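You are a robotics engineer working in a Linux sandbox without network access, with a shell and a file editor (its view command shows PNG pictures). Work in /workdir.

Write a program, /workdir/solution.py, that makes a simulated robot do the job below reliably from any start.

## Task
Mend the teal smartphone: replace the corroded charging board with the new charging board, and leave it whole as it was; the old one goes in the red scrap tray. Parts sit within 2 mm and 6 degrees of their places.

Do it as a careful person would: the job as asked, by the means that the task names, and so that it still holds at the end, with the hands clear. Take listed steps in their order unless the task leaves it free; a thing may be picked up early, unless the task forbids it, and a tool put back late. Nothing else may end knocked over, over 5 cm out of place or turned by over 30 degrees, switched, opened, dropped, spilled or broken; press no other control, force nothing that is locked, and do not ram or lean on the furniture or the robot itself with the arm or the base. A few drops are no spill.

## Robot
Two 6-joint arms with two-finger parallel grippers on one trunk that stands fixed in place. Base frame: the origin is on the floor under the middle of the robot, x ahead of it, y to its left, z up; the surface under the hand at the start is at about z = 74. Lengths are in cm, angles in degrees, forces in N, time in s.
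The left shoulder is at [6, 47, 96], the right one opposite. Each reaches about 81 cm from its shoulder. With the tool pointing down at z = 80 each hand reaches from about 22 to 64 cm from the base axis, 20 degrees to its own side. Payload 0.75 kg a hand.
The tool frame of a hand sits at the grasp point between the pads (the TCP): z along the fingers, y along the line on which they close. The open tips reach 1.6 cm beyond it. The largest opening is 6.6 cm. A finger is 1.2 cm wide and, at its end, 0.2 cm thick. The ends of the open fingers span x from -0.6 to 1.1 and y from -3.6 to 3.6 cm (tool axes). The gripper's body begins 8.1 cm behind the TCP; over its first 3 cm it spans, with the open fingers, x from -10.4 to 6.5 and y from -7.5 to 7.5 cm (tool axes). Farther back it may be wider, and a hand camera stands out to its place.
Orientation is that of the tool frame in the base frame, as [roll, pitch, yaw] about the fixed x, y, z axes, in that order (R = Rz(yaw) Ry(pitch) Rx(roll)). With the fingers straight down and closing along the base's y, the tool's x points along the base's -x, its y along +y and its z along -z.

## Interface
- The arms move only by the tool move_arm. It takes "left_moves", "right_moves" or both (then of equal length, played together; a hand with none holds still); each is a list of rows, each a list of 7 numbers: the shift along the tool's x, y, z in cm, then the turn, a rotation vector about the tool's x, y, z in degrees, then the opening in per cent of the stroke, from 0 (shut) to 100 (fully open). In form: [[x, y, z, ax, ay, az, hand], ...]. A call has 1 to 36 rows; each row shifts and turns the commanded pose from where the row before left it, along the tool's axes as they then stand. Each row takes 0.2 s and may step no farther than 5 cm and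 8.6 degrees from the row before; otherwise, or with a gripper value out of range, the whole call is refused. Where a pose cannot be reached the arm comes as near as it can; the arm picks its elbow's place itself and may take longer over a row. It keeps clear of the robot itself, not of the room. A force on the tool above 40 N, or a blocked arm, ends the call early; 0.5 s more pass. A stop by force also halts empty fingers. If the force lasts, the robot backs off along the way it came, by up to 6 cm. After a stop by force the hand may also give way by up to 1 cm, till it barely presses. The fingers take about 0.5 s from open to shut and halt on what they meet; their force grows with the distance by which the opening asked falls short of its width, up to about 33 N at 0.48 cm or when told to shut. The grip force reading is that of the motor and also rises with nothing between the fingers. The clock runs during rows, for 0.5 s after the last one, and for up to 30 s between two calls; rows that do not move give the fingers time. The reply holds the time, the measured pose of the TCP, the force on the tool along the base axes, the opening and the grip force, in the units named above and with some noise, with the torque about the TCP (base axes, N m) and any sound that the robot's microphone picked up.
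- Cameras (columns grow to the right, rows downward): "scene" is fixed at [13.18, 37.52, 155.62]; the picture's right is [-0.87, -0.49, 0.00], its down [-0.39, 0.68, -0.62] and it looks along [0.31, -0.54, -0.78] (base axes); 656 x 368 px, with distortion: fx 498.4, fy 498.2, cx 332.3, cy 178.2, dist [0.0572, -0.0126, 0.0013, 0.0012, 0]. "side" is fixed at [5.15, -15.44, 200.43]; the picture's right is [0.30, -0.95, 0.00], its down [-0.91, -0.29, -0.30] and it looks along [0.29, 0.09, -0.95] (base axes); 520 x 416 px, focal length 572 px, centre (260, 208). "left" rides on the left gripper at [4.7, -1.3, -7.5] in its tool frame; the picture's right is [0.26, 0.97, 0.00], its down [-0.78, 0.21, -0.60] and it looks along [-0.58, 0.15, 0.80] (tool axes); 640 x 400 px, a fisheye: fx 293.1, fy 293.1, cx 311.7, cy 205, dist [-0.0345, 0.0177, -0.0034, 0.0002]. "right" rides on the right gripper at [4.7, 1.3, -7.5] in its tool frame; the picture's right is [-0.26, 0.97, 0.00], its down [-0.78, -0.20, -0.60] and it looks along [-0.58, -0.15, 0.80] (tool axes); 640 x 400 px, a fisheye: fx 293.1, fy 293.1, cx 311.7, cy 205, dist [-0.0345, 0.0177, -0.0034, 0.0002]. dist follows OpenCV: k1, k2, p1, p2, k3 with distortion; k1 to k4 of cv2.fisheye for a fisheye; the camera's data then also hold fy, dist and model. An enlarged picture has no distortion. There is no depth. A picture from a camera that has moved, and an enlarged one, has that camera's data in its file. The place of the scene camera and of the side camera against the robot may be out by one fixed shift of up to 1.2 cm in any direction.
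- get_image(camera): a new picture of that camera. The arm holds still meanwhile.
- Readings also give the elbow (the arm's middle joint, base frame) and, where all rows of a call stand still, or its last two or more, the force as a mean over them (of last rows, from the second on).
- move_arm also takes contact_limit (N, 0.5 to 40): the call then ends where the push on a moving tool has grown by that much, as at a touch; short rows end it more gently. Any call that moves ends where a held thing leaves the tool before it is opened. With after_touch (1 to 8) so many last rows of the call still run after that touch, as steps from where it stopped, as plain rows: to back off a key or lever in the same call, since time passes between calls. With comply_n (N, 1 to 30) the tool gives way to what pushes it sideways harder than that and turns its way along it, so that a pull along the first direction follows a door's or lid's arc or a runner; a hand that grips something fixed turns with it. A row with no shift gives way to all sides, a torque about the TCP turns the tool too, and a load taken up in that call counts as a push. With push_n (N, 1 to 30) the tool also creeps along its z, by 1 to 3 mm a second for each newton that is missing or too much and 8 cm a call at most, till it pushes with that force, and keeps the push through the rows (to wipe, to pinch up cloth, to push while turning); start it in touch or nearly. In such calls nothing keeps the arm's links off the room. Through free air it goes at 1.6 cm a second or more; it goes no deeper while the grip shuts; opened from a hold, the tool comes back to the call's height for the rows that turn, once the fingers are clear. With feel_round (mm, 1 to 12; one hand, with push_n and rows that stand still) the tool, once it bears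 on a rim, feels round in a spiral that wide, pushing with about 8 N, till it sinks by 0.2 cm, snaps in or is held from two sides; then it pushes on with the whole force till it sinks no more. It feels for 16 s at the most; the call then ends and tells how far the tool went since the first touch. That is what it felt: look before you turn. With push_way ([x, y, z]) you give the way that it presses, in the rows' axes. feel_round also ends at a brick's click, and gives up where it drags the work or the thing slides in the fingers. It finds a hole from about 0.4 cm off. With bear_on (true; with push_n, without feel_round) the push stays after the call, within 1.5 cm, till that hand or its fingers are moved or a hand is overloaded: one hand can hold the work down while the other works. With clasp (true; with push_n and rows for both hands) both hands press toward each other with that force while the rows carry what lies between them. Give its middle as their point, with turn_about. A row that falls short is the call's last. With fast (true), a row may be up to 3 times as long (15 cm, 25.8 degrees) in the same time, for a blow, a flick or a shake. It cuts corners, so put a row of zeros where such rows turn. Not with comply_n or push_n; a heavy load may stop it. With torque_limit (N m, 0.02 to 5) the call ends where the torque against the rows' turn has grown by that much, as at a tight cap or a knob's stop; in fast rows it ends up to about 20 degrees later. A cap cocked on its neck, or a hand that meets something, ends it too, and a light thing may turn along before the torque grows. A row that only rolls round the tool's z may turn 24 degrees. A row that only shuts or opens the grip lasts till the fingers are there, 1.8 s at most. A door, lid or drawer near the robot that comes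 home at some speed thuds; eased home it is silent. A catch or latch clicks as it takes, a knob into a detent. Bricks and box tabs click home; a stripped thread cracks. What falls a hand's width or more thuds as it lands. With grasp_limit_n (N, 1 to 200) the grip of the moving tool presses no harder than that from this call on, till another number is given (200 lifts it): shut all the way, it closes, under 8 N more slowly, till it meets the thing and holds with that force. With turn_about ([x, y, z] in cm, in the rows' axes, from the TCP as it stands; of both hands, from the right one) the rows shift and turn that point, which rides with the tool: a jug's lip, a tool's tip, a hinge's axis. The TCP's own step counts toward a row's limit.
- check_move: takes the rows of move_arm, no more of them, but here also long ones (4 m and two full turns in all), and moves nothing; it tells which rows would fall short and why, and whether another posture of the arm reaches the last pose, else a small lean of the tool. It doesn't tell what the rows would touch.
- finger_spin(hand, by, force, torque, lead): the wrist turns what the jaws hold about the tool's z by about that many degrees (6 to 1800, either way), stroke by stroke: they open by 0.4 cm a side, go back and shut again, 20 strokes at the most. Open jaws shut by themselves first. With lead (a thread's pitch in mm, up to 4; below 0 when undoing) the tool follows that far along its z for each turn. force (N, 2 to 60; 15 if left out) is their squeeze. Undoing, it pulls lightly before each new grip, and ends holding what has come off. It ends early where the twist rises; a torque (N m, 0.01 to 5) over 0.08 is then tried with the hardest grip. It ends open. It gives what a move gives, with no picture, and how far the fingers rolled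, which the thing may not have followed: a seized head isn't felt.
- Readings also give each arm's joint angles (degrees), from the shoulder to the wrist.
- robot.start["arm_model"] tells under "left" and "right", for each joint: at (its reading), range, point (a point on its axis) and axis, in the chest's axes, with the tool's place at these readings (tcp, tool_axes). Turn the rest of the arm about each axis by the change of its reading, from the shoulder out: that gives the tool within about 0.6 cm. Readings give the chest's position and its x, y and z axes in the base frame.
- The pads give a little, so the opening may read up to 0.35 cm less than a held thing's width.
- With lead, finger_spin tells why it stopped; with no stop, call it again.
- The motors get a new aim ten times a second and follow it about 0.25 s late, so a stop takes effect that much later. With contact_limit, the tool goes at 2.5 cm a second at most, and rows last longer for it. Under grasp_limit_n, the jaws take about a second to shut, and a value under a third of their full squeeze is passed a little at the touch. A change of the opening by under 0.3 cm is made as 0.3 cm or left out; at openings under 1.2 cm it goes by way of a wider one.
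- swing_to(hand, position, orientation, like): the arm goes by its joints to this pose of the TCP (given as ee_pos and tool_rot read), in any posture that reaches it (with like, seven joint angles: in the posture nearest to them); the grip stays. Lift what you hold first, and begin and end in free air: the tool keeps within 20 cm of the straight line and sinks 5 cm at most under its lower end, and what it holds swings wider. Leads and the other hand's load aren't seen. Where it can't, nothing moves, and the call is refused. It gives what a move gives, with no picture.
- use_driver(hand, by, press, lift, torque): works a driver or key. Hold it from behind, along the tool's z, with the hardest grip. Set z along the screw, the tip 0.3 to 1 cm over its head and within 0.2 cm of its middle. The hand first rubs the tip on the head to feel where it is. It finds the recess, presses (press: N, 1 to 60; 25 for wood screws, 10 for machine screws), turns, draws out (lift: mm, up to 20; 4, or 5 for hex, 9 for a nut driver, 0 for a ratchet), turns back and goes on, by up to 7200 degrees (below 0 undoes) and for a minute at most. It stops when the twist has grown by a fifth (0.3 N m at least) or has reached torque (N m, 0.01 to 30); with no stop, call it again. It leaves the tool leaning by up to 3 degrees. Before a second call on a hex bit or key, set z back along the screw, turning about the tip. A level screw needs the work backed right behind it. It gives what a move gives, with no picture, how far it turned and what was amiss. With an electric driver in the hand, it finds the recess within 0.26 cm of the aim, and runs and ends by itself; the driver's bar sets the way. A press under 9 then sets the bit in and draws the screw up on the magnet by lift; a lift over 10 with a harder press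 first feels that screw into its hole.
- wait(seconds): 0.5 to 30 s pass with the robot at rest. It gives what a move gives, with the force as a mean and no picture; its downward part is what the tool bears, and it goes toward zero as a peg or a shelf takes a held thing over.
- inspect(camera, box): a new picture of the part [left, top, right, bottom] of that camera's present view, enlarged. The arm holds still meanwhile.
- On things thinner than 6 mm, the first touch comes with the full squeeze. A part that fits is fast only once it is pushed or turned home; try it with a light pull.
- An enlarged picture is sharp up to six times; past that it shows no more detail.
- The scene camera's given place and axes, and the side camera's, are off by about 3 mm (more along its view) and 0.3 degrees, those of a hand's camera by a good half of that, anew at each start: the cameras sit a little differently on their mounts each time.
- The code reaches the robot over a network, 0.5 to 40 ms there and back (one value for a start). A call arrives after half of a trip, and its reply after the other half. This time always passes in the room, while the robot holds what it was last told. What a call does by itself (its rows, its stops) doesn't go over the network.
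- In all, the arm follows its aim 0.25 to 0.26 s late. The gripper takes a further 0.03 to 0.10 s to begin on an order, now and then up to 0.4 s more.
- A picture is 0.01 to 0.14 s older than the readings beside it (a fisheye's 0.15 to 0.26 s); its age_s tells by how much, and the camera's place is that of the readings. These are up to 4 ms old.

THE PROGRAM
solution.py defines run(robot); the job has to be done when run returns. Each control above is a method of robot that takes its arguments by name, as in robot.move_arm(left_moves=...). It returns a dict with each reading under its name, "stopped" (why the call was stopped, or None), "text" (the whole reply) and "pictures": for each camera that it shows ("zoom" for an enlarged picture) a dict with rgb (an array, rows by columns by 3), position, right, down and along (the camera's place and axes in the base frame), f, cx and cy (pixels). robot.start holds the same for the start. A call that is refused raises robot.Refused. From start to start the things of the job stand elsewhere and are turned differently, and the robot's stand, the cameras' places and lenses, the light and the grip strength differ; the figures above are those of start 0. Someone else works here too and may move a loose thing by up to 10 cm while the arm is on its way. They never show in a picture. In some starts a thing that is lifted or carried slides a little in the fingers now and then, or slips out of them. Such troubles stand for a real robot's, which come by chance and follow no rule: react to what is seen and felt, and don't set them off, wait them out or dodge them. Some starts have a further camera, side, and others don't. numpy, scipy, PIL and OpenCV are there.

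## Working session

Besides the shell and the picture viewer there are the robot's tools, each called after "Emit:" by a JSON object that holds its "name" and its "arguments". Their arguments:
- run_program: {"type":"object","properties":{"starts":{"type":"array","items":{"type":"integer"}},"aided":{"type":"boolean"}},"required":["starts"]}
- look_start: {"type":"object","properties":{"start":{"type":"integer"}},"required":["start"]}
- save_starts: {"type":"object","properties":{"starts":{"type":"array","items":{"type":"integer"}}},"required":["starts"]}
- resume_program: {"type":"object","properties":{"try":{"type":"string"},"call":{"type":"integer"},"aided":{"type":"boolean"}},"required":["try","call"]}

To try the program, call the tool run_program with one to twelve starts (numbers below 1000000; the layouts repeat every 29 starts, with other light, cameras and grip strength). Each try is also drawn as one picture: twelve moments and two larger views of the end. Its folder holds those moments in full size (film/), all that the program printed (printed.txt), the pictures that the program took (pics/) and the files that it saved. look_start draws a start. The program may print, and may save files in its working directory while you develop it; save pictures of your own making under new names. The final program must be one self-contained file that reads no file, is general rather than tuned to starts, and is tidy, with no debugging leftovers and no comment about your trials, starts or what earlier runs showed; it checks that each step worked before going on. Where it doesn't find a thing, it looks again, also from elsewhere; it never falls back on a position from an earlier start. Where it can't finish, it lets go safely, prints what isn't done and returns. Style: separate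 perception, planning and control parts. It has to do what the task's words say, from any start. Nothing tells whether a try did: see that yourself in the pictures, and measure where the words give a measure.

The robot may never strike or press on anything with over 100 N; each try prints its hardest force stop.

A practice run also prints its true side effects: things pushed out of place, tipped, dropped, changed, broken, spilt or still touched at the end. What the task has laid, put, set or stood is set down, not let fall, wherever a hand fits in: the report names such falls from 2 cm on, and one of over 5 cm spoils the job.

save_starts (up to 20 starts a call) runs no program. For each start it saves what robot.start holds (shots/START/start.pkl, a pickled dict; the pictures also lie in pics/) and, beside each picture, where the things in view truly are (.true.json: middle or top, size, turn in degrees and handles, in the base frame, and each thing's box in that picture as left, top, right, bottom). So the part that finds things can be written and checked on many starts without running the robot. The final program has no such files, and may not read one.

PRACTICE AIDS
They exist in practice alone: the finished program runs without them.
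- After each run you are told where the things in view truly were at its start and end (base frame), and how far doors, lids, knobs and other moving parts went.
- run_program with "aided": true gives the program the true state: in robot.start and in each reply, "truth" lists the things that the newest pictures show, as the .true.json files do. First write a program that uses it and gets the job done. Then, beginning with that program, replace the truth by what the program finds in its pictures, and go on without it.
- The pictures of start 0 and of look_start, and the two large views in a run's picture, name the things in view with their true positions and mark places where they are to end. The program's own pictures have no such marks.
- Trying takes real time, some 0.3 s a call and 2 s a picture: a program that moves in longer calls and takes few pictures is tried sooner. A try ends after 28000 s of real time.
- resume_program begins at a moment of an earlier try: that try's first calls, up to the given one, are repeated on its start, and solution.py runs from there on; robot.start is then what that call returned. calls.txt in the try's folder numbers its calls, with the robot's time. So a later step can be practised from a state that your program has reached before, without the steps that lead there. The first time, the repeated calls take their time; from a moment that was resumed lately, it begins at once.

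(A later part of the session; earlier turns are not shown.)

```bash
cd /workdir; cat src/i_bench.py
```

```text
# ----------------------------------------------------------------------------- what lies on the bench

LEANS = (0, 5, -5, 10, -10, 15, -15, 20, -20, 25, -25, 30, -30)


class Thing:
    """A body with its pose in the holder's frame, or with the hand that holds it.

    Its forms are the bodies as which it may be found, each with its grips.
    Its trail lists where it was lost, and then where it was thought to be found but was not.
    """

    def __init__(self, name, body, place=None, two_sided=False):
        self.name, self.body, self.place, self.two_sided = name, body, place, two_sided
        self.hand, self.in_hand, self.seated, self.lost = None, None, place is not None, False
        self.forms, self.trail = {body: []}, []

    @property
    def tumbled(self):
        return self.body.slope is not None

    @property
    def pose(self):
        return self.hand.tip @ self.in_hand if self.hand else self.place

    @property
    def middle(self):
        return apply(self.pose, self.body.middle)

    @property
    def wide(self):
        """Whether its size in a picture tells how far away it is."""
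        return self.body.high[1] - self.body.low[1] > 3

    @property
    def over_holder(self):
        return not self.tumbled and bool((np.abs(self.middle[:2]) < HOLDER.high[:2] + 1).all())

    def corners(self, margin=0.0):
        low, high = self.body.low - [margin, margin, 0], self.body.high + [margin, margin, 0]
        return np.stack(np.meshgrid(*zip(low, high)), -1).reshape(-1, 3)

    def base(self):
        return self.corners()[::2]

    def move(self, motion):
        if self.hand:
            self.in_hand = rigid(inverse(self.hand.tip) @ motion @ self.pose)
        else:
            self.place = rigid(motion @ self.place)


class Grip:
    """Where the finger tips take a part, with their heading, the part's width there and the leans to try in turn.

    A grip with a last lean serves to tip a tumbled part over, by going on to that lean.
    """

    def __init__(self, point, yaw, width, leans=LEANS, last_lean=None):
        self.point, self.yaw, self.width, self.misses = np.array(point, float), yaw, width, 0
        self.leans, self.last_lean = leans, last_lean

    def hold(self, lean):
        """The pose of the finger tips on the part."""
        slant = np.sin(np.radians(lean))
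        return pose(self.point + turn([0, 0, self.yaw]) @ [0.4 * slant, 0, 0.5 * abs(slant)], attitude(self.yaw, lean))

    def cover(self, play, lean=0, heights=(0.0,)):
        """Points that the fingers cover, at heights above their tips, when open by this much more than the width."""
        points = [(x, sign * (self.width / 2 + y), -height) for height in heights for sign in (-1, 1)
                  for x in np.linspace(-0.6 - 0.36 * height, 0.6 + 0.2 * height, 9)
                  for y in np.linspace(0.1, play / 2 + 0.3 + 0.45 * height, 7)]
        return apply(self.hold(lean), points)


class Part(Thing):
    """A part of the phone; its body is drawn where it sits in the phone.

    Only the first of its grips suits the phone, where the fingers may open by play; the others free it from a corner.
    Outside the phone the finger tips go down to the level of its sole, and then up again by step.
    It is let go hover above its seat, looked at from so many sides, and pushed home at the points listed in presses.
    Its bed is the loose part that keeps it from going home if that has shifted.
    """

    def __init__(self, name, body, height, grips, play, hover, presses=(), sole=None, step=0.0, squeeze=200, sides=2,
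                 bed=None, **options):
        super().__init__(name, body, **{"place": np.eye(4), **options})
        self.bed, self.refusals = bed, 0
        self.forms[body] = [Grip((x, y, height), wrap(yaw + half), width)
                            for half in (0, 180) for x, y, yaw, width in grips]
        self.grip, self.lean, self.play, self.hover, self.presses = self.grips[0], 0, play, hover, presses
        self.sole, self.step, self.squeeze, self.sides = body.low[2] if sole is None else sole, step, squeeze, sides

    @property
    def grips(self):
        return self.forms[self.body]

    @property
    def hold(self):
        return self.grip.hold(self.lean)

    @property
    def misses(self):
        """How often the fingers have come for it since they last took it."""
        return sum(grip.misses for grip in self.grips)

    def start_afresh(self):
        self.trail = []
        for grip in itertools.chain(*self.forms.values()):
            grip.misses = 0


def shapes(things):
    return [(thing.body, thing.pose) for thing in things]


def triangulate(part, sightings):
    """Correct a part's pose by all the views that showed it, each with where it showed its middle and what else."""
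    if len(sightings) > 1:
        part.move(pose(meeting_point([(view.pose[:3, 3], middle) for view, middle, _ in sightings]) - part.middle))
    heading = yaw_of(part.place)
    for view, _, surroundings in sightings:
        pivot = part.place @ pose(part.body.middle)
        result = fit(view, [(part.body, part.place)], *surroundings, pivot, [0.01, 0.01, 0.01, 6, 6, 3], 0.22)
        if result.support > 0.45:
            part.move(result.motion)
    if tilt_of(part.place) < (7 if part.presses else 3.5):
        part.place = pose(part.middle, yaw=heading) @ pose(-part.body.middle)


def tumbled_grips(body):
    """Grips on a tumbled plate.  A raised one is taken near its foot.

    A flat one is taken at its far end to turn it over, or by its middle to bring it into the open first.
    """
    point = np.r_[body.middle[:2], body.low[2] + 0.16]
    if body.slope:
        point[0] -= 0.6 * np.cos(np.radians(body.slope))
        return [Grip(point, yaw, 1.85, way * (10 + np.array(LEANS[:9])), -30 * way) for yaw, way in ((0, 1), (180, -1))]
    return [grip for yaw in (-90, 90, 0, 180) for grip in
            (Grip(point, yaw, 1.85), Grip(point + turn([0, 0, yaw]) @ [0.55, 0, 0], yaw, 1.85, (-30, -25), 45))]


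def tumbled_places(body, eye, point):
    """Poses of a tumbled plate that is seen at a point.  One that leans has slid off the holder's edge."""
    level = BENCH + body.middle[2] - body.low[2]
    middle = eye + (point - eye) * (level - eye[2]) / (point[2] - eye[2])
    gaps = np.abs(middle[:2]) - HOLDER.high[:2]
    headings = 90 * gaps.argmax() + 180 * (middle[gaps.argmax()] > 0) + np.arange(-90, 90, 20)
    if 0 < body.slope < 90:
        headings = headings[3:7] if gaps.max() < 3 else []
    return [pose(middle, yaw=heading) @ pose(-body.middle) for heading in headings]


class Bench:
    """The things of the job, and how pictures tell where they are."""

    def __init__(self):
        on_board = dict(height=0.5, grips=[(-5.2, -2.02, 0, 0.73), (-5.15, -2.02, 90, 1.27)],
                        play=0.77, hover=0.3, sole=0.45)
        self.old = Part("corroded board", OLD_BOARD, **on_board)
        self.new = Part("new board", NEW_BOARD, **on_board, place=None)
        cable = Part("link cable", CABLE, 0.5, [(2.65, -0.8, 0, 1.4), (-4.55, -0.8, 0, 1.4)],
                     0.8, 0.33, [(-1, -0.8, 0.38)], bed=self.new, two_sided=True)
        battery = Part("battery", BATTERY, 0.63, [(x, 0, 0, 4.4) for x in (-0.9, -2.7, 0.9)] + [(-0.9, 0, 90, 5.6)],
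                       0.8, 0.3)
        speaker = Part("loudspeaker", SPEAKER, 0.85, [(-5, 1.55, 0, 1.5), (-5, 1.55, 90, 1.4)],
                       0.6, 0.2, step=0.3, two_sided=True)
        guard = Part("connector guard", GUARD, 0.96, [(-5, -0.55, -90, 1.7), (-5, -0.55, 0, 2.0)],
                     0.6, 0.3, [(-5, -0.55, 1.2)], bed=speaker, two_sided=True)
        guard.forms.update({body: tumbled_grips(body) for body in TUMBLED_GUARD})
        coil = Part("charging coil", COIL, 0.78, [(-0.8, 0, 0, 5.0), (-0.8, 0, 90, 4.0)],
                    0.8, 0.5, squeeze=12, bed=battery, two_sided=True)
        cover = Part("back cover", COVER, 0.75, [(x, 0, 0, 5.8) for x in (-1.5, -4, 3)],
                     0.8, 0.4, [(0, 0, 1.38)], sides=1, bed=coil)
        self.stack = [cable, battery, speaker, guard, coil, cover]
        self.frame = Part("phone's frame", FRAME, 0.18, [(-1.5, 0, 0, 5.8)], 0.8, 0.3, [(0, 0.5, 0.4)])
        self.holder, self.tray = Thing("holder", HOLDER, np.eye(4)), Thing("scrap tray", TRAY, two_sided=True)
        self.pad, self.mat = Thing("pad", PAD), Thing("ribbed mat", MAT, two_sided=True)
        self.holder.seated = False
        self.things = [self.holder, self.frame, self.old, self.new, *self.stack, self.tray, self.pad, self.mat]

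    def phone(self):
        return [thing for thing in self.things if thing.seated and self.frame.seated]

    def seat(self, part):
        """The pose of a part that sits in the phone, or that of the phone's frame in the holder."""
        return np.eye(4) if part is self.frame else self.frame.place.copy()

    def known(self):
        return [thing for thing in self.things if thing.pose is not None and not thing.lost]

    def held_by(self, hand):
        return next((thing for thing in self.things if thing.hand is hand), None)

    def besides(self, things):
        """The known things other than these.  While the new board stands on its pad, the pad goes with it."""
        known = self.known()
        mounted = self.new in things and self.new in known and self.pad in known
        mounted = mounted and np.linalg.norm((self.new.middle - self.pad.middle)[:2]) < 1.5
        return [thing for thing in known if thing not in things and not (mounted and thing is self.pad)]

    def loose(self, movers):
        """The other parts whose outline is not sure: they are held, or lie on the holder but not in their seat."""
        return [thing for thing in self.besides(movers)
                if isinstance(thing, Part) and not thing.seated and (thing.hand or thing.over_holder)]

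    def surroundings(self, hand, movers=()):
        """The other things as two lists of (body, pose): those whose outline is sure, and the rest."""
        loose = self.loose(movers)
        sure = [thing for thing in self.besides(movers) if thing not in loose]
        return shapes(sure), shapes(loose) + (hand.fingers() if hand else [])

    def match(self, hand, view, movers, *leeway):
        riders = [thing for thing in self.loose(movers) if self.holder in movers and not thing.hand]
        return fit(view, shapes(movers), *self.surroundings(hand, [*movers, *riders]), *leeway, riders=shapes(riders))

    def anchor(self, hand, view, reach):
        """Correct the hand's pose by where a view shows the holder, and the phone's by its play in the holder."""
        pivot = pose([*np.clip(hand.tip[:2, 3], -5, 5), 0.3])

        def match(reach):
            return self.match(hand, view, [self.holder, *self.phone()], pivot,
                              [reach, reach, reach, 3, 3, 3], reach, 3 * min(reach, 2))

        result = match(reach)
        if result.support < 0.62:
            wider = match(2.5 * reach)
            result = wider if wider.support > result.support + 0.06 else result
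        if result.support < (0.38 if reach < 1 else 0.45) or result.count < 70:
            return False
        hand.correct(result.motion)
        view.pose = hand.camera
        result = self.match(hand, view, [self.holder], pivot, [0.05, 0.05, 0.05, 0.5, 0.5, 0.5], 0.15, 0)
        if result.support > 0.6 and result.count > 150:
            hand.correct(result.motion)
            view.pose = hand.camera
        if self.frame.seated:
            result = self.match(hand, view, self.phone(), np.eye(4), [0.05, 0.05, 0.001, 0.01, 0.01, 0.3], 0.15, 0)
            for thing in self.phone() if result.support > 0.55 and result.count > 80 else []:
                thing.move(result.motion)
        return True

    def measure(self, hand, view, thing, reach, twist, rise, tilt, close_up=False):
        """Correct a thing's pose by a view.  It may be off by reach and twist, and up or down by rise and tilt."""
        pivot = thing.pose @ pose(thing.body.middle)

        def match(rise, tilt):
            return self.match(hand, view, [thing], pivot, [reach, reach, rise, tilt, tilt, max(twist, 1)], reach, twist)

        result = match(rise, tilt) if thing.wide else match(rise if close_up else 0.005, min(tilt, 0.3))
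        if result.support < 0.7 and not thing.seated:
            looser = match(max(rise, 0.3), max(tilt, 3.0))
            result = looser if looser.support > result.support + 0.12 else result
        found = result.support > 0.5 and result.count >= 16
        found = found and (thing.hand is not None or self.resembles(hand, view, thing, result.motion) > -0.1)
        if found:
            thing.move(result.motion)
        return found

    def resembles(self, hand, view, thing, motion=np.eye(4)):
        return likeness(view, thing.body, motion @ thing.pose, *self.surroundings(hand, [thing]))

    def sight(self, hand, views, thing, level=0.0):
        """The best rating and pose, in any of some views, of a thing that stands level."""
        return best_of(entry for view in views for entry in
                       self.identify(hand, view, thing, likely_places(view, thing.body, level, np.zeros(2), 26)))

    def review(self, hand, view):
        """Note just where a view shows the mat and the wide parts on the bench, and which of these are plainly gone."""
        for thing in self.besides([self.holder, self.tray, self.pad]):
            if thing.wide and not (thing.hand or thing.over_holder):
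                found = self.measure(hand, view, thing, 1.5, 4, 0.01, 0.1)
                thing.lost = not found and thing is not self.mat and self.resembles(hand, view, thing) < -0.1
        if self.mat.place is None:
            score, place = self.sight(hand, [view], self.mat)
            self.mat.place = place if score > 0.5 else None

    def trace(self, hand, view):
        """Note where a view shows the tray and the wide parts that were laid aside, as someone may have moved them."""
        for thing in [self.tray, *self.stack]:
            if thing.wide and not (thing.hand or thing.over_holder):
                score, place = self.sight(hand, [view], thing, BENCH - thing.body.low[2])
                log("trace", thing.name, score, place)  # DEV
                if score > 0.55:
                    thing.place, thing.lost = place, False

    def ground(self, points, thing):
        """The height of whatever, other than this thing, lies at these points."""
        eye = np.array([0, 0, 2000.0])
        rays = points * [1, 1, 0] - eye
        rays /= np.linalg.norm(rays, axis=1, keepdims=True)
        scene = [(other.body, pose(-eye) @ other.pose) for other in self.besides([thing]) if not other.hand]
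        return np.maximum(eye[2] + cast(scene, rays)[0] * rays[:, 2], BENCH)

    def at_rest(self, thing, place):
        """The pose in which a thing comes to rest on the others if it is let down from a pose."""
        body = thing.body
        x, y = (np.linspace(body.low[k], body.high[k], 9) - body.middle[k] for k in (0, 1))
        grid = np.stack([*np.meshgrid(x, y), np.zeros((9, 9))], -1).reshape(-1, 3)
        centre = pose(apply(place, body.middle) * [1, 1, 0], yaw=yaw_of(place))
        slopes = np.array(list(itertools.product(np.linspace(-0.6, 0.6, 25), repeat=2)))
        levels = (self.ground(apply(centre, grid), thing) - slopes @ grid[:, :2].T).max(1)
        best = (levels + 0.05 * np.abs(slopes).sum(1)).argmin()
        pitch, roll = np.degrees(np.arctan(slopes[best]))
        return centre @ pose([0, 0, levels[best]], turn([roll, -pitch, 0])) @ pose(-np.r_[body.middle[:2], body.low[2]])

    def behind(self, view, thing, place):
        """A pose shifted along the line of sight to the height at which a thing would come to rest from it."""
        centre = apply(place, thing.body.middle)
        sight = centre - view.pose[:3, 3]
        return pose(sight * (apply(self.at_rest(thing, place), thing.body.middle) - centre)[2] / sight[2]) @ place

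    def guesses(self, hand, view, thing, middle, radius):
        """Poses at which a view may show a thing lying on the bench or on something else."""
        body = thing.body
        if thing.tumbled:
            scene = sum(self.surroundings(hand, [thing]), [])
            specks = specks_on_bench(view, scene, middle, radius)[:3] if radius > 2 else [np.r_[middle, BENCH + 0.6]]
            return [place for speck in specks for place in tumbled_places(body, view.pose[:3, 3], speck)]

        def lying(level, middle, radius, **options):
            yaws = range(0, 180 if thing.two_sided else 360, 10 if (body.high - body.low).max() < 6 else 6)
            return likely_places(view, body, level - body.low[2], middle, radius, 3, yaws, **options)

        places = lying(BENCH, middle, radius) + lying(BENCH, middle, radius, share=0.15)
        if thing is self.tray:
            return places
        places += lying(BENCH + 0.5, middle, radius, ground=None)
        for support, level, colour in ((self.holder, 0.0, ORANGE), (self.holder, 0.7, DARK), (self.tray, -1.0, RED),
                                       (self.mat, -0.3, np.add(PAD_BLUE, GROOVE) / 2), (self.stack[-1], -0.5, TEAL)):
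            if support in self.besides([thing]) and np.abs(support.middle[:2] - middle).max() < radius + 7:
                area = (support.middle, 9) if radius > 9 else (middle, radius)
                places += lying(level, *area, ground=colour)
        rests = [self.at_rest(thing, self.behind(view, thing, self.behind(view, thing, place))) for place in places]
        places = rests + [place for place, rest in zip(places, rests) if tilt_of(rest) > 8]
        if thing is self.new:
            places += likely_places(view, body, PEDESTAL, middle, radius)
        if thing.place is not None and thing.over_holder:
            places += [self.seat(thing), self.at_rest(thing, thing.place)]
        return places

    def rate(self, hand, view, thing, place, slack=1.0):
        """How well a view shows a thing near a pose, and at what pose.  It may lie higher or tilted by the slack."""
        others, vague = self.surroundings(hand, [thing])
        reach = float(np.clip(0.15 * np.linalg.norm((thing.body.high - thing.body.low)[:2]), 0.5, 2))
        tilt = 2 * slack + 0.4 * tilt_of(place)
        pivot = place @ pose(thing.body.middle)
        spread = [1.0, 1.0, 0.1 * slack, 2, 2, 10] if thing.tumbled else [reach, reach, 0.3 * slack, tilt, tilt, 6]
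        result = fit(view, [(thing.body, place)], others, vague, pivot, spread, spread[0], spread[5])
        heading = yaw_of(place) if thing.tumbled else 0.0 if thing.place is None else yaw_of(thing.place)
        options = sorted([result.motion @ place, half_turned(thing.body, result.motion @ place)],
                         key=lambda option: abs(wrap(yaw_of(option) - heading)))
        score, place = best_of((likeness(view, thing.body, option, others, vague), option)
                               for option in (options[:1] if thing.two_sided else options))
        twin = {OLD_BOARD: NEW_BOARD, NEW_BOARD: OLD_BOARD, TUMBLED_GUARD[0]: GUARD}.get(thing.body)
        if twin and likeness(view, twin, place, others, vague) > (0.5 if thing.tumbled else score + 0.1):
            score = 0.0
        score *= np.interp(result.support, [0, 0.65, 1], [0, 1, 1.2])
        return score - self.doubt(view, thing, place, others + vague), place

    def doubt(self, view, thing, place, scene):
        """What speaks against a pose: it is mostly hidden, far from where the thing was lost, or was wrong before.

        So does a tilt of a narrow thing, which hardly shows in a picture.
        """
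        points = apply(place, thing.body.points)
        seen = in_sight(view.pose, scene, points) & view.holds(view.project(apply(inverse(view.pose), points)))
        gaps = [np.linalg.norm((apply(place, thing.body.middle) - spot)[:2]) for spot in thing.trail] or [0]
        strayed = 0.25 + 0.03 * max(0.0, gaps[0] - 7) if thing.tumbled else 0.006 * max(0.0, gaps[0] - 11)
        return (0.6 * max(0.0, 0.6 - seen.mean()) + strayed + 0.12 * np.less(gaps[1:], 1.5).sum()
                + 0.003 * tilt_of(place) * (not thing.wide))

    def identify(self, hand, view, thing, guesses):
        """The ratings and poses that come of some guesses, the best first."""
        rated = [self.rate(hand, view, thing, place, 0.7 if thing.wide else 0.1) for place in guesses]
        return sorted(rated, key=lambda entry: -entry[0])

    def close_up(self, hand, view, thing, place):
        """The best rating and pose of a thing that lies, in whatever way, near a pose."""
        guesses = self.guesses(hand, view, thing, apply(place, thing.body.middle)[:2], 1.5)
        score, place = best_of(self.rate(hand, view, thing, guess) for guess in [place, *guesses])
        sight = apply(place, thing.body.middle) - view.pose[:3, 3]
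        lower = [pose(sight * drop / abs(sight[2])) @ place for drop in (0, 0.5, 1.0) if thing.wide]
        return best_of([(score, place)] + [self.rate(hand, view, thing, guess) for guess in lower])
```

```bash
cd /workdir; cat src/j_plan.py
```

```text
# ----------------------------------------------------------------------------- planning

def overreach(hand, tip):
    """By how much a pose lies beyond a hand's easy reach, or too near to the trunk."""
    return max(hand.stretch(tip) - REACH, 1.5 * (0.6 - hand.arm.chain.room(hand.tool_for(tip))))


def easiest_lean(hand, tips, leans=LEANS):
    """The least lean with which a hand reaches all the poses tips(lean) at ease, and by how much it overreaches."""
    best = 0, np.inf
    for lean in leans:
        if best[1] <= np.interp(abs(lean), [15, 20, 25], [-0.7, 0.3, 2.0]):
            break
        excess = max((overreach(hand, tip) for tip in tips(lean)), default=-REACH)
        if excess < best[1] - 0.3:
            best = lean, excess
    return best


def lean_for(hand, grip, places, leans=LEANS):
    return easiest_lean(hand, lambda lean: [place @ grip.hold(lean) for place in places], leans)


def openings(bench, part, grip):
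    """By how much more than its width the fingers may open round a part, at what cost, and with which leans."""
    if part.seated:
        return [(part.play, 0.0, LEANS)]
    tips = apply(part.place @ grip.hold(0), [(0, sign * (grip.width / 2 + 0.8), 0) for sign in (-1, 1)])
    ways, unfooted = [], (bench.ground(tips, None) < tips[:, 2] - 0.8).all() and not part.over_holder
    for play, cost in ((part.play if part.over_holder else 1.4, 0.0), (0.8, 1.0), (0.5, 4.0)):
        points = np.concatenate([apply(part.place, grip.cover(min(play, STROKE - grip.width), lean, (0, 0.7, 1.4, 2.1)))
                                 for lean in grip.leans])
        ground = bench.ground(points, part)
        overlaps = ((ground - points[:, 2]) * (ground > BENCH)).reshape(len(grip.leans), -1).max(1)
        ways.append((play, cost + 5 * unfooted, np.compress(overlaps < 0.05, grip.leans)))
        if (overlaps < 0.05).all():
            return ways
    return ways + [(0.5, 12 + 10 * overlaps.min(), np.compress(overlaps < overlaps.min() + 0.1, grip.leans))]


def grip_plan(bench, part, hands, takers, goals):
    """The cost of taking a part so that one of the takers brings it to the goals, and (hand, grip, lean, play)."""
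    best = np.inf, None
    for grip in part.grips[:1] if part.seated else part.grips:
        for (play, cost, leans), hand, direct in itertools.product(openings(bench, part, grip), hands, (True, False)):
            cost += 5 * grip.misses * (not part.seated) + 3 * (hand is not hands[0]) + 6 * (not direct)
            suits = grip.last_lean if part.tumbled else grip is part.grips[0] and hand in takers
            if cost < best[0] and (suits or not direct):
                lean, excess = lean_for(hand, grip, [part.place, *goals] if direct else [part.place], leans)
                cost += abs(lean - grip.leans[0]) / 20 + 2 * max(excess, 0) + 6 * max(excess - 1.5, 0)
                if cost < best[0] and excess < 3:
                    best = cost, (hand, grip, lean, play)
    return best


def drag_plan(bench, space, part, hands):
    """For a part that cannot be gripped as it lies: a hand, the pose of its shut tips on it, and a freeing shift."""
    free, grip = space.without(part, bench.known()), part.grips[0]
    points = grid_over(footprint(part, part.place, 0.2))
    top = apply(part.place, [*part.body.middle[:2], part.body.high[2]])
    shifts = [turn([0, 0, heading]) @ [length, 0, 0] for length in (3, 5, 7, 9) for heading in range(0, 360, 30)]
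    for shift in sorted(shifts, key=lambda shift: np.linalg.norm(shift) + 60 * space.clutter(free, points + shift)):
        after, beyond = pose(shift) @ part.place, pose(1.2 * shift) @ part.place
        if any(lean_for(hand, grip, [beyond])[1] < 0.3 and hand.stretch(after @ grip.hold(0)) < np.inf
               for hand in hands):
            for lean, hand, yaw in itertools.product((0, -15, 15, -30, 30, -45, 45), hands, (0, 45, -45)):
                tip = Grip(top, yaw, 0).hold(lean)
                if all(hand.stretch(pose(way) @ tip) < REACH + 1 for way in ([-1, 0, 0], [0, 0, 2], shift)):
                    return hand, tip, shift
    return None


def vantage(hand, point, height, rotation=attitude()):
    """A pose in reach from which the camera looks down on a point, or on the bench as near to it as can be."""
    tip = pose([*point[:2], height], rotation)
    chain = hand.arm.chain
    for _ in range(40):
        tip[:3, 3] += hand.base[:3, 0] * max(0.0, 0.5 - chain.room(hand.tool_for(tip)))
        if chain.stretch(hand.tool_for(tip)) < REACH:
            break
        toward = (apply(hand.base, chain.shoulder) - tip[:3, 3]) * [1, 1, 0]
        tip[:3, 3] += toward / np.linalg.norm(toward)
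    return tip


def side_views(hand, point):
    """Poses from which to look at a point from different sides: the present side first, then the easiest."""
    def station(yaw):
        return vantage(hand, point - turn([0, 0, yaw]) @ [2.5, 0, 0], 3.2, attitude(yaw))

    def effort(yaw):
        return hand.stretch(station(yaw)) + 10 * np.linalg.norm((station(yaw)[:3, 3] - point)[:2])

    present = 90 * round(wrap(yaw_of(hand.tip) + 180) / 90)
    easiest = min((-90, 90), key=effort)
    yaws = (present, 0, -present) if present else (0, easiest, -easiest)
    return [station(yaw) for yaw in yaws if effort(yaw) < np.inf]


def lookouts(hands, space, near, height, stances):
    """Hands with poses from which to look over the bench, round a point first, and the middle of what each adds."""
    def inset(spots):
        """Counts in the strip before the trunk, which lies in too deep a shadow to be on the map."""
        return np.maximum(space.inset(spots), space.inset(spots + [7, 0]))

    points = np.array(list(itertools.product(np.arange(-36, 22, 2.0), np.arange(-34, 35, 2.0), [BENCH])))
    points = points[inset(points[:, :2]) > -2]
    distance = np.linalg.norm(points[:, :2] - near[:2], axis=1)
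    weights = np.exp(-distance ** 2 / 18) + 0.2 * (distance < 12) + 0.004
    stations = []
    for hand, x, y, (yaw, lean) in itertools.product(hands, range(-30, 13, 3), range(-28, 29, 4), stances):
        tip, chain = pose([x, y, height], attitude(yaw, lean)), hand.arm.chain
        if chain.stretch(hand.tool_for(tip)) < REACH and chain.room(hand.tool_for(tip)) > 0.5 and inset(tip[:2, 3]) > 3:
            local = apply(inverse(tip @ inverse(TIP) @ hand.mount), points)
            seen = hand.lens.holds(hand.lens.project(local), 30)
            seen &= in_sight(hand.mount, OPEN_FINGERS, apply(hand.mount, local))
            quality = seen * np.clip((32 - np.linalg.norm(local, axis=1)) / 14, 0, 1)
            ease = (1.0 if hand is hands[0] else 0.4) * (1.0 if (yaw, lean) == stances[0] else 0.8)
            stations.append((hand, tip, quality, ease))
    for _ in range(12):
        ranked = sorted(stations, key=lambda station: -station[3] * weights @ station[2])
        for hand, tip, quality, _ in ranked:
            if hand.stretch(tip) < np.inf:
                yield hand, tip, np.average(points[:, :2], 0, weights * quality + 1e-12)
                weights = weights * (1 - 0.9 * quality)
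                break


def grid_over(outline):
    """Points on the bench top that fill a rectangle."""
    along, across = (share.reshape(-1, 1) for share in np.meshgrid(*[np.linspace(0, 1, 12)] * 2))
    points = outline[0] + along * (outline[1] - outline[0]) + across * (outline[3] - outline[0])
    return np.c_[points, np.full(len(points), BENCH)]


def sidelong(hand, part, tip, outline, space):
    """A pose near a given one from which the camera sees most of a rectangle on the bench, past the held part."""
    points, best = grid_over(outline), (-np.inf, tip)
    for back in (-4, -2, 0, 2, 4):
        for side in (-8, -5, 0, 5, 8):
            option = pose(turn([0, 0, yaw_of(tip) + 180]) @ [back, side, 0]) @ tip
            motion = option @ inverse(hand.tip)
            camera = motion @ hand.camera
            scene = [(body, motion @ place) for body, place in [(part.body, part.pose), *hand.fingers()]]
            seen = in_sight(camera, scene, points) & hand.lens.holds(hand.lens.project(apply(inverse(camera), points)))
            score = seen.mean() - 0.01 * np.hypot(back, side)
            over_bench = space.inset(option[:2, 3]) > min(5, space.inset(tip[:2, 3]))
            if score > best[0] and over_bench and hand.stretch(option) < REACH + 1:
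                best = score, option
    return best[1]


def footprint(part, place, margin):
    """The outline, on the bench, of a part with the fingers opened on it."""
    points = np.r_[part.corners(), part.grip.cover(1.0), part.grips[0].cover(1.0)]
    (x0, y0), (x1, y1) = points.min(0)[:2] - margin, points.max(0)[:2] + margin
    return apply(place, [(x0, y0, 0), (x1, y0, 0), (x1, y1, 0), (x0, y1, 0)])[:, :2]


def on_bench(part, spot, yaw, level=BENCH):
    return pose([*spot, level], yaw=yaw) @ pose(-np.r_[part.body.middle[:2], part.body.low[2]])


class FreeSpace:
    """A map of the bench top that was seen to be bare, with the places set aside for parts."""

    RADIUS, CELL = 36.0, 0.25

    def __init__(self):
        self.line = np.arange(-int(self.RADIUS / self.CELL), int(self.RADIUS / self.CELL) + 1) * self.CELL
        self.bare = np.zeros((len(self.line),) * 2, bool)
        self.blocked = np.zeros(self.bare.shape, np.uint8)
        self.spots, self.border = {}, np.zeros((1, 3))

    def add(self, view):
        self.bare |= bare_bench(view, np.zeros(2), self.RADIUS, self.CELL)
        self.border = ConvexHull(np.r_[self.line[np.argwhere(self.bare)[:, ::-1]], HOLDER.corners[:, :2]]).equations

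    def inset(self, points):
        """How far points are, at least, from the edge of the bench."""
        return -(points @ self.border[:, :2].T + self.border[:, 2]).max(-1)

    def block(self, points):
        """Note that something lies on these points."""
        for cell in np.rint(points[:, :2] / self.CELL + len(self.line) // 2).astype(int).tolist():
            cv2.circle(self.blocked, cell, 4, 1, -1)

    def paint(self, mask, outline, origin, value):
        cv2.fillConvexPoly(mask, cv2.convexHull(np.rint(outline / self.CELL + origin).astype(np.int32)), value)

    def without(self, part, things):
        """The cells that a part may cover."""
        free = cv2.erode(self.bare.astype(np.uint8) & ~self.blocked, np.ones((3, 3)), borderValue=0)
        outlines = [footprint(other, place, 0.3) for other, place in self.spots.items() if other is not part]
        outlines += [apply(thing.pose, thing.corners(1.0))[:, :2] for thing in things
                     if thing is not part and not thing.hand]
        for outline in outlines:
            self.paint(free, outline, len(free) // 2, 0)
        return free

    def clutter(self, free, points):
        """The share of some points that do not lie in free cells."""
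        column, row = np.clip(np.rint(points[:, :2] / self.CELL).astype(int) + len(free) // 2, 0, len(free) - 1).T
        return 1 - free[row, column].mean()

    def find(self, part, things, reachers, near, margin):
        """A pose on the bare bench for a part, close to a point and in reach of each (hand, hold)."""
        taken, options = 1.0 - self.without(part, things).astype(np.float32), []
        spots = np.stack(np.meshgrid(self.line, self.line), -1)
        remoteness = np.linalg.norm(spots - near[:2], axis=2) + 1.5 * np.maximum(6 - self.inset(spots), 0)
        for heading in (0, 90, -90):
            yaw = heading - part.grips[0].yaw
            place, stamp = on_bench(part, (0, 0), yaw), np.zeros((81, 81), np.uint8)
            self.paint(stamp, footprint(part, place, margin), 40, 1)
            cost = remoteness + abs(heading) / 15
            cost[cv2.filter2D(taken, -1, stamp.astype(np.float32), borderType=cv2.BORDER_REPLICATE) > 0.5] = np.inf
            for hand, hold in reachers:
                chain, tool = hand.arm.chain, hand.tool_for(place @ hold)
                offset = hand.base[:3, :3] @ (apply(tool, chain.wrist) - chain.shoulder)
                stretch = np.hypot(np.linalg.norm(spots + offset[:2], axis=2), offset[2])
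                room = chain.room(tool) + spots @ hand.base[:2, 0]
                cost += 4 * np.maximum(stretch - (REACH - 2), 0) + np.maximum(2 - room, 0)
                cost[(stretch > REACH + 1) | (stretch < 28) | (room < 0.2)] = np.inf
            while cost.min() < np.inf:
                spot = spots.reshape(-1, 2)[cost.argmin()]
                place = on_bench(part, spot, yaw)
                if all(hand.stretch(place @ hold) < np.inf for hand, hold in reachers):
                    options.append((cost.min(), place))
                    break
                cost[np.linalg.norm(spots - spot, axis=2) < 2] = np.inf
        return min(options, key=lambda option: option[0])[1] if options else None


def tray_plan(tray, part, hands):
    """The hand, the place in the tray and the lean of the fingers with which a part is best laid there."""
    grip = part.grips[0]
    fingers = [(x, y, -2.6) for x in (-1.3, 1.3) for y in np.array([-1, 1]) * (grip.width / 2 + 2.0)]
    options = []
    for x, y, yaw in itertools.product(np.arange(-4, 4.1), np.arange(-2, 2.1), range(-90, 91, 30)):
        place = on_bench(part, apply(tray.place, [x, y, 0])[:2], yaw, BENCH + 0.4)
        for lean in range(0, 41, 10):
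            tip = place @ grip.hold(lean)
            outline = apply(inverse(tray.place), np.r_[apply(place, part.base()), apply(tip, fingers)])
            if (np.abs(outline[:, :2]) < TRAY.high[:2] - 0.9).all():
                for hand in hands:
                    excess = max(hand.arm.chain.stretch(hand.tool_for(raised(tip, 2))) - REACH, 0)
                    cost = 0.5 * np.hypot(x, y) + abs(yaw) / 60 + (lean / 10) ** 2 + 5 * excess
                    options.append((cost + 8 * (hand is not hands[0]), hand, place, lean))
    for _, hand, place, lean in sorted(options, key=lambda option: option[0]):
        if hand.stretch(place @ grip.hold(lean)) < REACH + 2:
            return hand, place, lean
    raise Trouble("the scrap tray is out of reach")
```

```bash
cd /workdir; cat src/k_handling.py
```

```text
class Handling:
    """Looking for things, and taking, setting down, seating and pressing one part."""

    def __init__(self, robot):
        self.robot, self.bench, self.space = robot, Bench(), FreeSpace()
        self.arms, self.hands, self.active = [Arm(robot, side) for side in ("right", "left")], [], None

    # ---- getting about

    def cruise(self, part=None):
        """The height of the finger tips at which they, and a part that may swing in them, pass over everything."""
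        top = max(apply(thing.pose, thing.corners())[:, 2].max() for thing in self.bench.known() if thing is not part)
        if part and part.hand:
            corners = apply(part.pose, part.corners()) - part.hand.tip[:3, 3]
            swing = 0.15 * np.linalg.norm(corners[:, :2], axis=1).max()
            return max(top + 0.9, min(top + 0.9 + swing, BENCH + 4.6)) - corners[:, 2].min()
        return top + 1.5

    def retire(self, hand):
        """Take an empty hand up and to its own side, out of the other's way."""
        if self.bench.held_by(hand) is None:
            hand.rise(max(0.0, 8 - hand.tip[2, 3]), pace=2.0)
            hand.arm.stand_aside()

    def use(self, hand):
        if self.active not in (None, hand):
            self.retire(self.active)
        self.active = hand
        if not hand.oriented:
            self.orient(hand)

    # ---- looking

    def orient(self, hand):
        """Find how a hand's camera sits and, where it can, the holder; gives the views that showed the holder."""
        bench, views = self.bench, []
        hand.arm.opening = 100.0
        body = Body([solid for thing in [bench.holder, *bench.phone()] for solid in thing.body.solids])
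        shoulder = apply(hand.base, hand.arm.chain.shoulder)
        heading = np.degrees(np.arctan2(-shoulder[1], -shoulder[0]))
        for back, height, yaw in ((5, 14, 0), (15, 9, 0), (12, 14, heading), (18, 7, heading), (8, 18, -heading / 2)):
            hand.travel(vantage(hand, turn([0, 0, yaw]) @ [-back, 0, 0], height, attitude(yaw)), height)
            if hand.clarity < 0.86:
                hand.calibrate()
            view = hand.look()
            for place in likely_places(view, body, 0.0, np.zeros(2), 8, count=2, yaws=range(-12, 13, 4)):
                hand.correct(place)
                view.pose = hand.camera
                if bench.anchor(hand, view, 1.2):
                    views.append(view)
                    break
                hand.correct(inverse(place))
                view.pose = hand.camera
            if views and hand.clarity >= 0.86:
                break
        hand.oriented = True
        return views

    def search(self, thing):
        """Look for a thing from one place after another, and more closely at what may be it."""
        bench, thing.lost, thing.seated = self.bench, True, False
        thing.trail.append(np.zeros(3) if thing.place is None else thing.middle)
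        load = bench.held_by(self.active)
        hands = [self.active] + [hand for hand in self.hands if hand is not self.active and not load]
        height, lean = (self.cruise(load), load.lean) if load else (7.0, 0)
        stances = [(0, lean), (90, lean), (-90, lean)] + ([] if load else [(0, -25)])
        best = 0.33, None
        for hand, tip, middle in lookouts(hands, self.space, thing.trail[0], height, stances):
            self.use(hand)
            hand.arm.opening = 0.0 if load else 100.0
            hand.travel(tip, min(height, 6))
            view = hand.look()
            if np.linalg.norm(tip[:2, 3]) < 14:
                bench.anchor(hand, view, 0.7)
            bench.review(hand, view)
            spots, rated = [], []
            for thing.body in thing.forms:
                rated += [(score, place, apply(place, thing.corners(1.0))) for score, place in
                          bench.identify(hand, view, thing, bench.guesses(hand, view, thing, middle, 15))]
            for score, place, corners in sorted(rated, key=lambda entry: -entry[0]):
                new = all(np.linalg.norm((corners.mean(0) - spot)[:2]) > 1 for spot in spots)
                if new and score > 0.15 and best[0] < 0.62 and len(spots) < 3:
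                    spots.append(corners.mean(0))
                    closer = hand.look(corners)
                    for thing.body in thing.forms:
                        rating, found = bench.close_up(hand, closer, thing, place)
                        best = best_of([best, (rating, (thing.body, found))])
                        rating > 0.2 and log("search", thing.name, score, spots[-1], thing.body.slope, rating, apply(found, thing.body.middle), yaw_of(found), tilt_of(found))  # DEV
            if best[0] >= 0.62:
                break
        if best[1] is None:
            raise Trouble(f"the {thing.name} is not to be seen")
        (thing.body, thing.place), thing.lost = best[1], False
        truth()  # DEV

    def phone_view(self, hand, point=None):
        """A picture of the part of the phone round a point or the fingers, by which the hand's pose is corrected."""
        middle = np.clip(hand.tip[:3, 3] if point is None else point, [-4, -1, 0.5], [2, 1, 0.5])
        view = hand.look([middle + (x, y, 0) for x in (-4.2, 4.2) for y in (-4.6, 4.6)])
        hidden = any(thing.trail and thing.over_holder for thing in self.bench.known())
        if not self.bench.anchor(hand, view, 0.3 if hand.tip[2, 3] < 2.5 else 0.7) and not hidden:
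            raise Trouble("the holder is not to be seen")
        return view

    def watch(self, hand, part, reach):
        """Look at a part under the fingers; it may be off by reach."""
        bench = self.bench
        if part.over_holder:
            view = self.phone_view(hand)
            latched = part.seated and part.presses
            found = latched or bench.measure(hand, view, part, 0.4 * reach, 5 * reach, 0.1 * reach, 1.5 * reach)
            found = found or reach < 0.5 or part.seated and part.misses or bench.resembles(hand, view, part) > 0.4
            if part.seated and not found:
                part.grip.misses += 1
                raise Trouble(f"the {part.name} does not seem to lie in its seat")
        else:
            view = hand.look(apply(part.place, part.corners(reach + 0.2)))
            found = bench.measure(hand, view, part, reach, 10 * reach, 0.4 * reach, 1.5 * reach, close_up=True)
            resemblance = bench.resembles(hand, view, part)
            log("resembles", part.name, resemblance)  # DEV
            found = resemblance > 0.7 or found and (reach < 0.5 or resemblance > 0.25)
        if not found:
            score, place = bench.close_up(hand, view, part, part.place)
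            log("close up", score, place, tilt_of(place))  # DEV
            part.place, part.lost = (place, False) if score > 0.5 else (part.place, True)
            raise Trouble(f"the {part.name} is not where it was")

    def spot_is_clear(self, hand, part, place, tilt):
        """Look, from beside it, whether the bench is still bare where a held part is to go."""
        outline = footprint(part, place, 0.2)
        tip = self.tip_for(part, place, tilt)
        tip[2, 3] = self.cruise(part)
        hand.travel(sidelong(hand, part, tip, outline, self.space), tip[2, 3])
        view = hand.look()
        points, marked = marks_on_bench(view, sum(self.bench.surroundings(hand), []), outline.mean(0), 9)
        inside = Delaunay(outline).find_simplex(points[:, :2]) >= 0
        log("spot check", part.name, int(inside.sum()), int((marked & inside).sum()), int(marked.sum()))  # DEV
        if (marked & inside).sum() < 8:
            return True
        self.space.block(points[marked])
        self.bench.trace(hand, view)
        return False

    # ---- handling one part

    def pick(self, part, hand, grip, lean, play):
        self.use(hand)
        part.grip, part.lean = grip, lean
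        hand.arm.opening = min(100.0, 100 * (grip.width + play) / STROKE)
        clear = part.body.high[2] - grip.point[2] + 0.4
        hand.travel(raised(part.place @ part.hold, clear + 2.2), self.cruise())
        self.watch(hand, part, 1.0)
        hand.go(raised(part.place @ part.hold, clear + 0.2), pace=1.0)
        grip.misses += 1
        for _ in range(2):
            self.approach(hand, part, clear, 0.15)
            if -self.grip_error(hand, part)[2] > clear + 0.8:
                raise Trouble(f"something stops the fingers above the {part.name}")
            if np.abs(self.grip_error(hand, part)[:2]).max() < 0.13:
                break
        if part.over_holder:
            self.reach_in(hand, part)
        else:
            self.stand_by(hand, part, play)
        snaps = hand.arm.snaps - bool(part.seated and part.presses)
        hand.grip(0, part.squeeze)
        log("grip", lean, part.grips.index(grip), play, self.grip_error(hand, part), hand)  # DEV
        too_high = part.seated and -self.grip_error(hand, part)[2] > 0.17 + 0.05 * part.misses
        if too_high or not self.grips(hand, part):
            self.adjust_grip(hand, part)
            raise Trouble(f"the fingers did not close well on the {part.name}")
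        part.start_afresh()
        taken = step_of(inverse(part.place @ part.hold) @ hand.tip) * [1, 0, 1, 0, 1, 0]
        part.hand, part.in_hand, part.seated = hand, inverse(part.hold @ nudge(taken)), False
        self.free(part, snaps)
        self.check_grip(part)

    def free(self, part, snaps):
        """Lift a gripped part.  If the phone's frame pops out of its catch and comes along, twist the part in it."""
        hand, frame, start = part.hand, self.bench.frame, part.hand.tip
        for twist in (4, -4, 0):
            self.lift(part)
            if part is frame or not part.over_holder or frame.seated and hand.arm.snaps >= snaps:
                return
            frame.seated, before = False, frame.place
            hand.go(raised(start, 1.5), 0.3, learn=0.0)
            if self.bench.measure(hand, self.phone_view(hand), frame, 0.6, 3, 0.4, 5) and self.misfit(part)[1] > 0.75:
                frame.seated = (self.misfit(frame) < [0.2, 0.08]).all()
                log("frame", frame.place, tilt_of(frame.place), frame.seated)  # DEV
                return
            frame.place = before
            hand.go(start, 0.2, learn=0.0)
            turned = before @ pose(part.grip.point, yaw=twist) @ pose(-part.grip.point)
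            hand.settle(raised(turned @ inverse(part.in_hand), 0.05), apply(part.in_hand, part.base()), 0.1, 0.2, 3)
            log("twisted", hand.tip[:3, 3] - start[:3, 3], yaw_of(part.pose), hand)  # DEV
        self.let_go(hand, part, part.play)
        raise Trouble(f"the {part.name} sticks in the frame")

    def lift(self, part):
        hand, start = part.hand, part.hand.tip
        for height, pace in ((0.45, 0.15), (1.0, 0.2), (2.0, 0.35), (3.0, 0.5), (4.0, 0.5)):
            hand.go(raised(start, height), pace, learn=0.0)
            log("lift", height, hand.tip[:3, 3] - start[:3, 3])  # DEV
            if hand.tip[2, 3] - start[2, 3] > 0.6:
                return
        raise Trouble(f"the {part.name} does not come loose")

    def drag(self, part, hand, tip, shift):
        """Slide a part over the bench, under the shut finger tips, to where it can be gripped."""
        on_part = inverse(part.place) @ tip
        self.use(hand)
        hand.arm.opening = 100.0
        hand.travel(raised(tip, 2.0), self.cruise())
        self.bench.measure(hand, hand.look(apply(part.place, part.corners(1.2))), part, 1.0, 10, 0.1, 1.0)
        hand.grip(0)
        hand.settle(raised(part.place @ on_part, 0.4), [(0, 0, 0)], 0.2, 0.2)
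        hand.touch()
        log("drag", part.name, shift, hand)  # DEV
        hand.slide(shift)
        log("dragged", hand)  # DEV
        hand.rise(1.5, pace=0.3)
        part.move(pose(shift))
        part.start_afresh()
        self.search(part)

    def grips(self, hand, part):
        return abs(hand.arm.gap - (part.grip.width - 0.1)) < 0.2

    def check_grip(self, part):
        if not self.grips(part.hand, part):
            raise Trouble(f"the {part.name} slipped out of the fingers")

    def adjust_grip(self, hand, part):
        """After a grip that closed on something else, aim a little higher; after one that missed, a little lower."""
        if part.seated:
            part.grip.point[2] += 0.05 * np.sign(hand.arm.gap - part.grip.width)
        hand.grip(max(part.grip.width, hand.arm.gap) + 0.5)

    def grip_error(self, hand, part):
        """How far the finger tips are from their place on a part: along them, across them and downward."""
        level = inverse(part.grip.hold(0))
        return (level @ inverse(part.place) @ hand.tip - level @ part.hold)[:3, 3]

    def approach(self, hand, part, height, upright):
        points = [(0, sign * part.grip.width / 2, 0) for sign in (-1, 1)]
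        hand.settle(raised(part.place @ part.hold, height), points, 0.12, upright, tries=3)
        self.watch(hand, part, 0.3)
        log("pick", part.name, height, self.grip_error(hand, part), hand)  # DEV

    def reach_in(self, hand, part):
        """Bring the open fingers to a part in the phone, by sight."""
        for tries_left in range(4, -1, -1):
            self.approach(hand, part, 0.0, 0.06)
            if (np.abs(self.grip_error(hand, part)) < [0.2, 0.2, 0.08]).all() or not tries_left:
                hand.relax()
                log("relaxed", self.grip_error(hand, part))  # DEV
                if (np.abs(self.grip_error(hand, part)) < [0.25, 0.25, 0.12]).all():
                    return

    def stand_by(self, hand, part, play):
        """Stand the open fingers down on either side of a part, which tells just how low it lies."""
        def above_sole(height):
            return raised(part.place @ part.hold, part.sole - part.grip.point[2] + height)

        for attempt in range(4):
            if attempt:
                hand.rise(0.4, pace=0.2)
            hand.settle(above_sole(0.3), [(0, 0, 0)], min(0.15, play / 6), 0.2, 3)
            hand.touch()
            sole = apply(part.place, [*part.grip.point[:2], part.sole])
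            rise = hand.lowest - sole[2]
            log("touch", rise, hand)  # DEV
            if rise > 0.38 + 0.05 * part.misses:
                hand.rise(0.5, pace=0.2)
                break
            if rise > -0.6:
                sight = sole - hand.camera[:3, 3]
                part.move(pose(sight * rise / sight[2]))
            if part.step or rise <= -0.6:
                hand.settle(above_sole(part.step), [(0, 0, 0)], 0.2, 0.08)
                hand.relax()
            else:
                hand.ease()
            view = hand.look(apply(part.place, part.corners(0.7)))
            if not any(self.bench.measure(hand, view, part, reach, 10 * reach, 0.01, 0.5) for reach in (0.3, 0.8)):
                hand.rise(1.2, pace=0.3, rest=2)
                self.watch(hand, part, 1.0)
                if attempt < 2:
                    continue
                break
            log("eased", hand.lowest - sole[2] - rise, self.grip_error(hand, part), hand)  # DEV
            along, across, down = self.grip_error(hand, part)
            if (np.array([abs(along), abs(across), -down]) < np.array([0.25, 0.45, 0.15]) + 0.05 * attempt).all():
                return
        raise Trouble(f"the fingers do not come down beside the {part.name}")

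    def let_go(self, hand, part, play):
        part.place, part.hand = part.pose, None
        hand.grip(part.grip.width + play)

    def tip_for(self, part, place, tilt=0.0):
        """The pose of the finger tips that puts a held part at a pose, or stands it there on its edge by a tilt."""
        tip = place @ inverse(part.in_hand) @ pose(rotation=turn([0, -tilt, 0]))
        level, tilted = (apply(where, part.body.corners)[:, 2].min() for where in (place, tip @ part.in_hand))
        return raised(tip, level - tilted)

    def set_down(self, part, place, slack, tilt=0.0):
        """Set a held part down at a pose; False if it meets something higher above that than the slack."""
        hand, tip = part.hand, self.tip_for(part, place, tilt)
        hand.travel(raised(tip, 1.2), self.cruise(part))
        self.check_grip(part)
        hand.step(raised(tip, 0.25), learn=0.0)
        hand.touch()
        rise = hand.tip[2, 3] - tip[2, 3]
        log("set", part.name, rise, hand)  # DEV
        if rise > slack:
            hand.rise(1.5, pace=0.4)
            return False
        hand.correct(pose([0, 0, min(rise, 0.5)]))
        hand.ease()
        self.let_go(hand, part, 1.2)
        part.place = pose((part.middle - apply(place, part.body.middle)) * [1, 1, 0]) @ place
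        hand.rise(0.8, pace=0.3)
        hand.rise(2.4, rest=2)
        self.watch(hand, part, 0.7)
        log("lies", part.name, part.middle, yaw_of(part.place), tilt_of(part.place))  # DEV
        return True

    def tip_over(self, part, place, tilt):
        """Stand a tumbled plate on its edge so that it falls on its back.  A flat one is rolled on in a light grip."""
        hand, tip = part.hand, self.tip_for(part, place, tilt)
        hand.travel(raised(tip, 1.2), self.cruise(part) + 1.5)
        self.check_grip(part)
        hand.step(raised(tip, 0.25), learn=0.0)
        hand.touch()
        log("tip over", hand.tip[:3, 3] - tip[:3, 3], hand)  # DEV
        hand.ease()
        if not part.body.slope:
            hand.grip(0, 6)
            hand.slide(turn([0, 0, yaw_of(tip)]) @ [1.8, 0, -0.5])
            log("rolled", hand.tip[:3, 3] - tip[:3, 3], hand)  # DEV
        self.let_go(hand, part, 1.2)
        part.lost = True
        hand.rise(2.4, pace=0.4)

    def misfit(self, part):
        """How far the lower corners of a part are beside their seat in the phone at most, and above it on the whole."""
        errors = apply(inverse(self.bench.seat(part)) @ part.pose, part.base()) - part.base()
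        log("   misfit", errors.mean(0))  # DEV
        return np.array([np.linalg.norm(errors[:, :2], axis=1).max(), errors[:, 2].mean()])

    def check_slide(self, part):
        """See from close up whether a narrow part has slid along the fingers, which a wider picture does not tell."""
        hand, before = part.hand, part.in_hand
        if not part.wide:
            view = hand.look(apply(part.pose, part.corners(0.7)))
            self.bench.measure(hand, view, part, 0.5, 5, 0.3, 1.0, close_up=True)
            slide = (apply(part.in_hand, part.body.middle) - apply(before, part.body.middle))[2]
            log("slide", slide)  # DEV
            if abs(slide) < 0.15:
                part.in_hand = before

    def find_in_fingers(self, part, view, reaches):
        """Correct the pose of a held part by a view; it may have slid in the fingers or swung round them."""
        hand, before = part.hand, part.in_hand
        for reach, swing in [(reach, 0) for reach in reaches] + [(1.0, swing) for swing in (7, -7, 14, -14)]:
            part.in_hand = pose(rotation=turn([0, swing, 0])) @ before
            if self.bench.measure(hand, view, part, reach, 10 * reach, 0.1 * reach, 3 * reach):
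                return
        part.in_hand = before
        raise Trouble(f"the {part.name} is not to be seen in the fingers")

    def seat(self, part):
        """Line a held part up just above its seat, and let it go."""
        bench, hand = self.bench, part.hand
        above = bench.seat(part) @ inverse(part.in_hand)
        above[2, 3] = self.cruise(part)
        hand.travel(above, above[2, 3])
        self.check_slide(part)
        for attempt in range(15):
            self.check_grip(part)
            self.find_in_fingers(part, self.phone_view(hand), (0.4, 1.0) if attempt == 0 else (0.2, 0.5, 1.0))
            log("seat", part.name, step_of(inverse(part.hold) @ inverse(part.in_hand)))  # DEV
            if (self.misfit(part) < [0.06 + 0.004 * attempt, part.hover + 0.12]).all():
                hand.relax()
                if (self.misfit(part) < [0.09 + 0.004 * attempt, part.hover + 0.2]).all():
                    self.let_go(hand, part, part.play)
                    return hand.rise(0.6, pace=0.2)
            points = apply(part.in_hand, part.base())
            goal = raised(bench.seat(part), part.hover) @ inverse(part.in_hand)
            if attempt % 5:
                hand.settle(goal, points, 0.05, 0.1, tries=5)
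            else:
                hand.arm.offset[0] = 0.0
                hand.settle(raised(goal, 0.4), points, 0.15, 0.1, tries=2)
        raise Trouble(f"the {part.name} cannot be lined up with its seat")

    def locate(self, hand, part):
        """Find from its sides just how a part lies on the phone or the holder; False if it is not to be seen there."""
        bench, sightings = self.bench, []
        guess = part.place  # DEV
        hand.arm.opening = 100.0
        for tip in side_views(hand, part.middle):
            hand.travel(tip, 2.6)
            view = self.phone_view(hand, part.middle)
            if any(bench.measure(hand, view, part, reach, 12 * reach, 0.3 * reach, 6 * reach) for reach in (0.4, 1.2)):
                sightings.append((view, part.middle, bench.surroundings(hand, [part])))
            log("side", yaw_of(tip), len(sightings), part.middle - apply(guess, part.body.middle), yaw_of(part.place), tilt_of(part.place))  # DEV
            if len(sightings) == part.sides:
                triangulate(part, sightings)
                return True
        return False

    def is_seated(self, hand, part, slack):
        """Draw the hand back and look whether a part lies in its seat, or loose on its catch, within the slack."""
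        hand.rise(max(0.0, 2.6 - hand.tip[2, 3]))
        part.place, part.seated = self.bench.seat(part), False
        part.lost = not self.locate(hand, part)
        log("check", part.name, not part.lost, tilt_of(part.place))  # DEV
        part.seated = not part.lost and (self.misfit(part) < [slack + 0.08, slack + 0.25 * bool(part.presses)]).all()
        truth()  # DEV
        for thing in self.bench.phone():
            thing.place = self.bench.seat(thing)
        return part.seated

    def press(self, hand, part, point):
        """Push on a point of a part with the shut finger tips, till it snaps home."""
        top = self.bench.frame.place @ pose(point)
        lean = easiest_lean(hand, lambda lean: [top @ pose(rotation=attitude(0, lean))])[0]
        slant = np.sin(np.radians(lean))
        spot = top @ pose([0.3 * np.sign(slant), 0, 0.5 * abs(slant)], attitude(0, lean))
        hand.arm.opening, snaps = 0.0, hand.arm.snaps
        hand.travel(raised(spot, 1.5), self.cruise())
        hand.grip(0)
        self.phone_view(hand)
        hand.settle(raised(spot, 0.5), [(0, 0, 0)], 0.1, 0.15)
        hand.touch()
        log("press", lean, hand.tip[:3, 3] - spot[:3, 3], hand)  # DEV
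        if hand.arm.snaps <= snaps:
            hand.bear(32)
        log("pressed", hand.tip[:3, 3] - spot[:3, 3])  # DEV
        hand.rise(0.8, pace=0.3)
```

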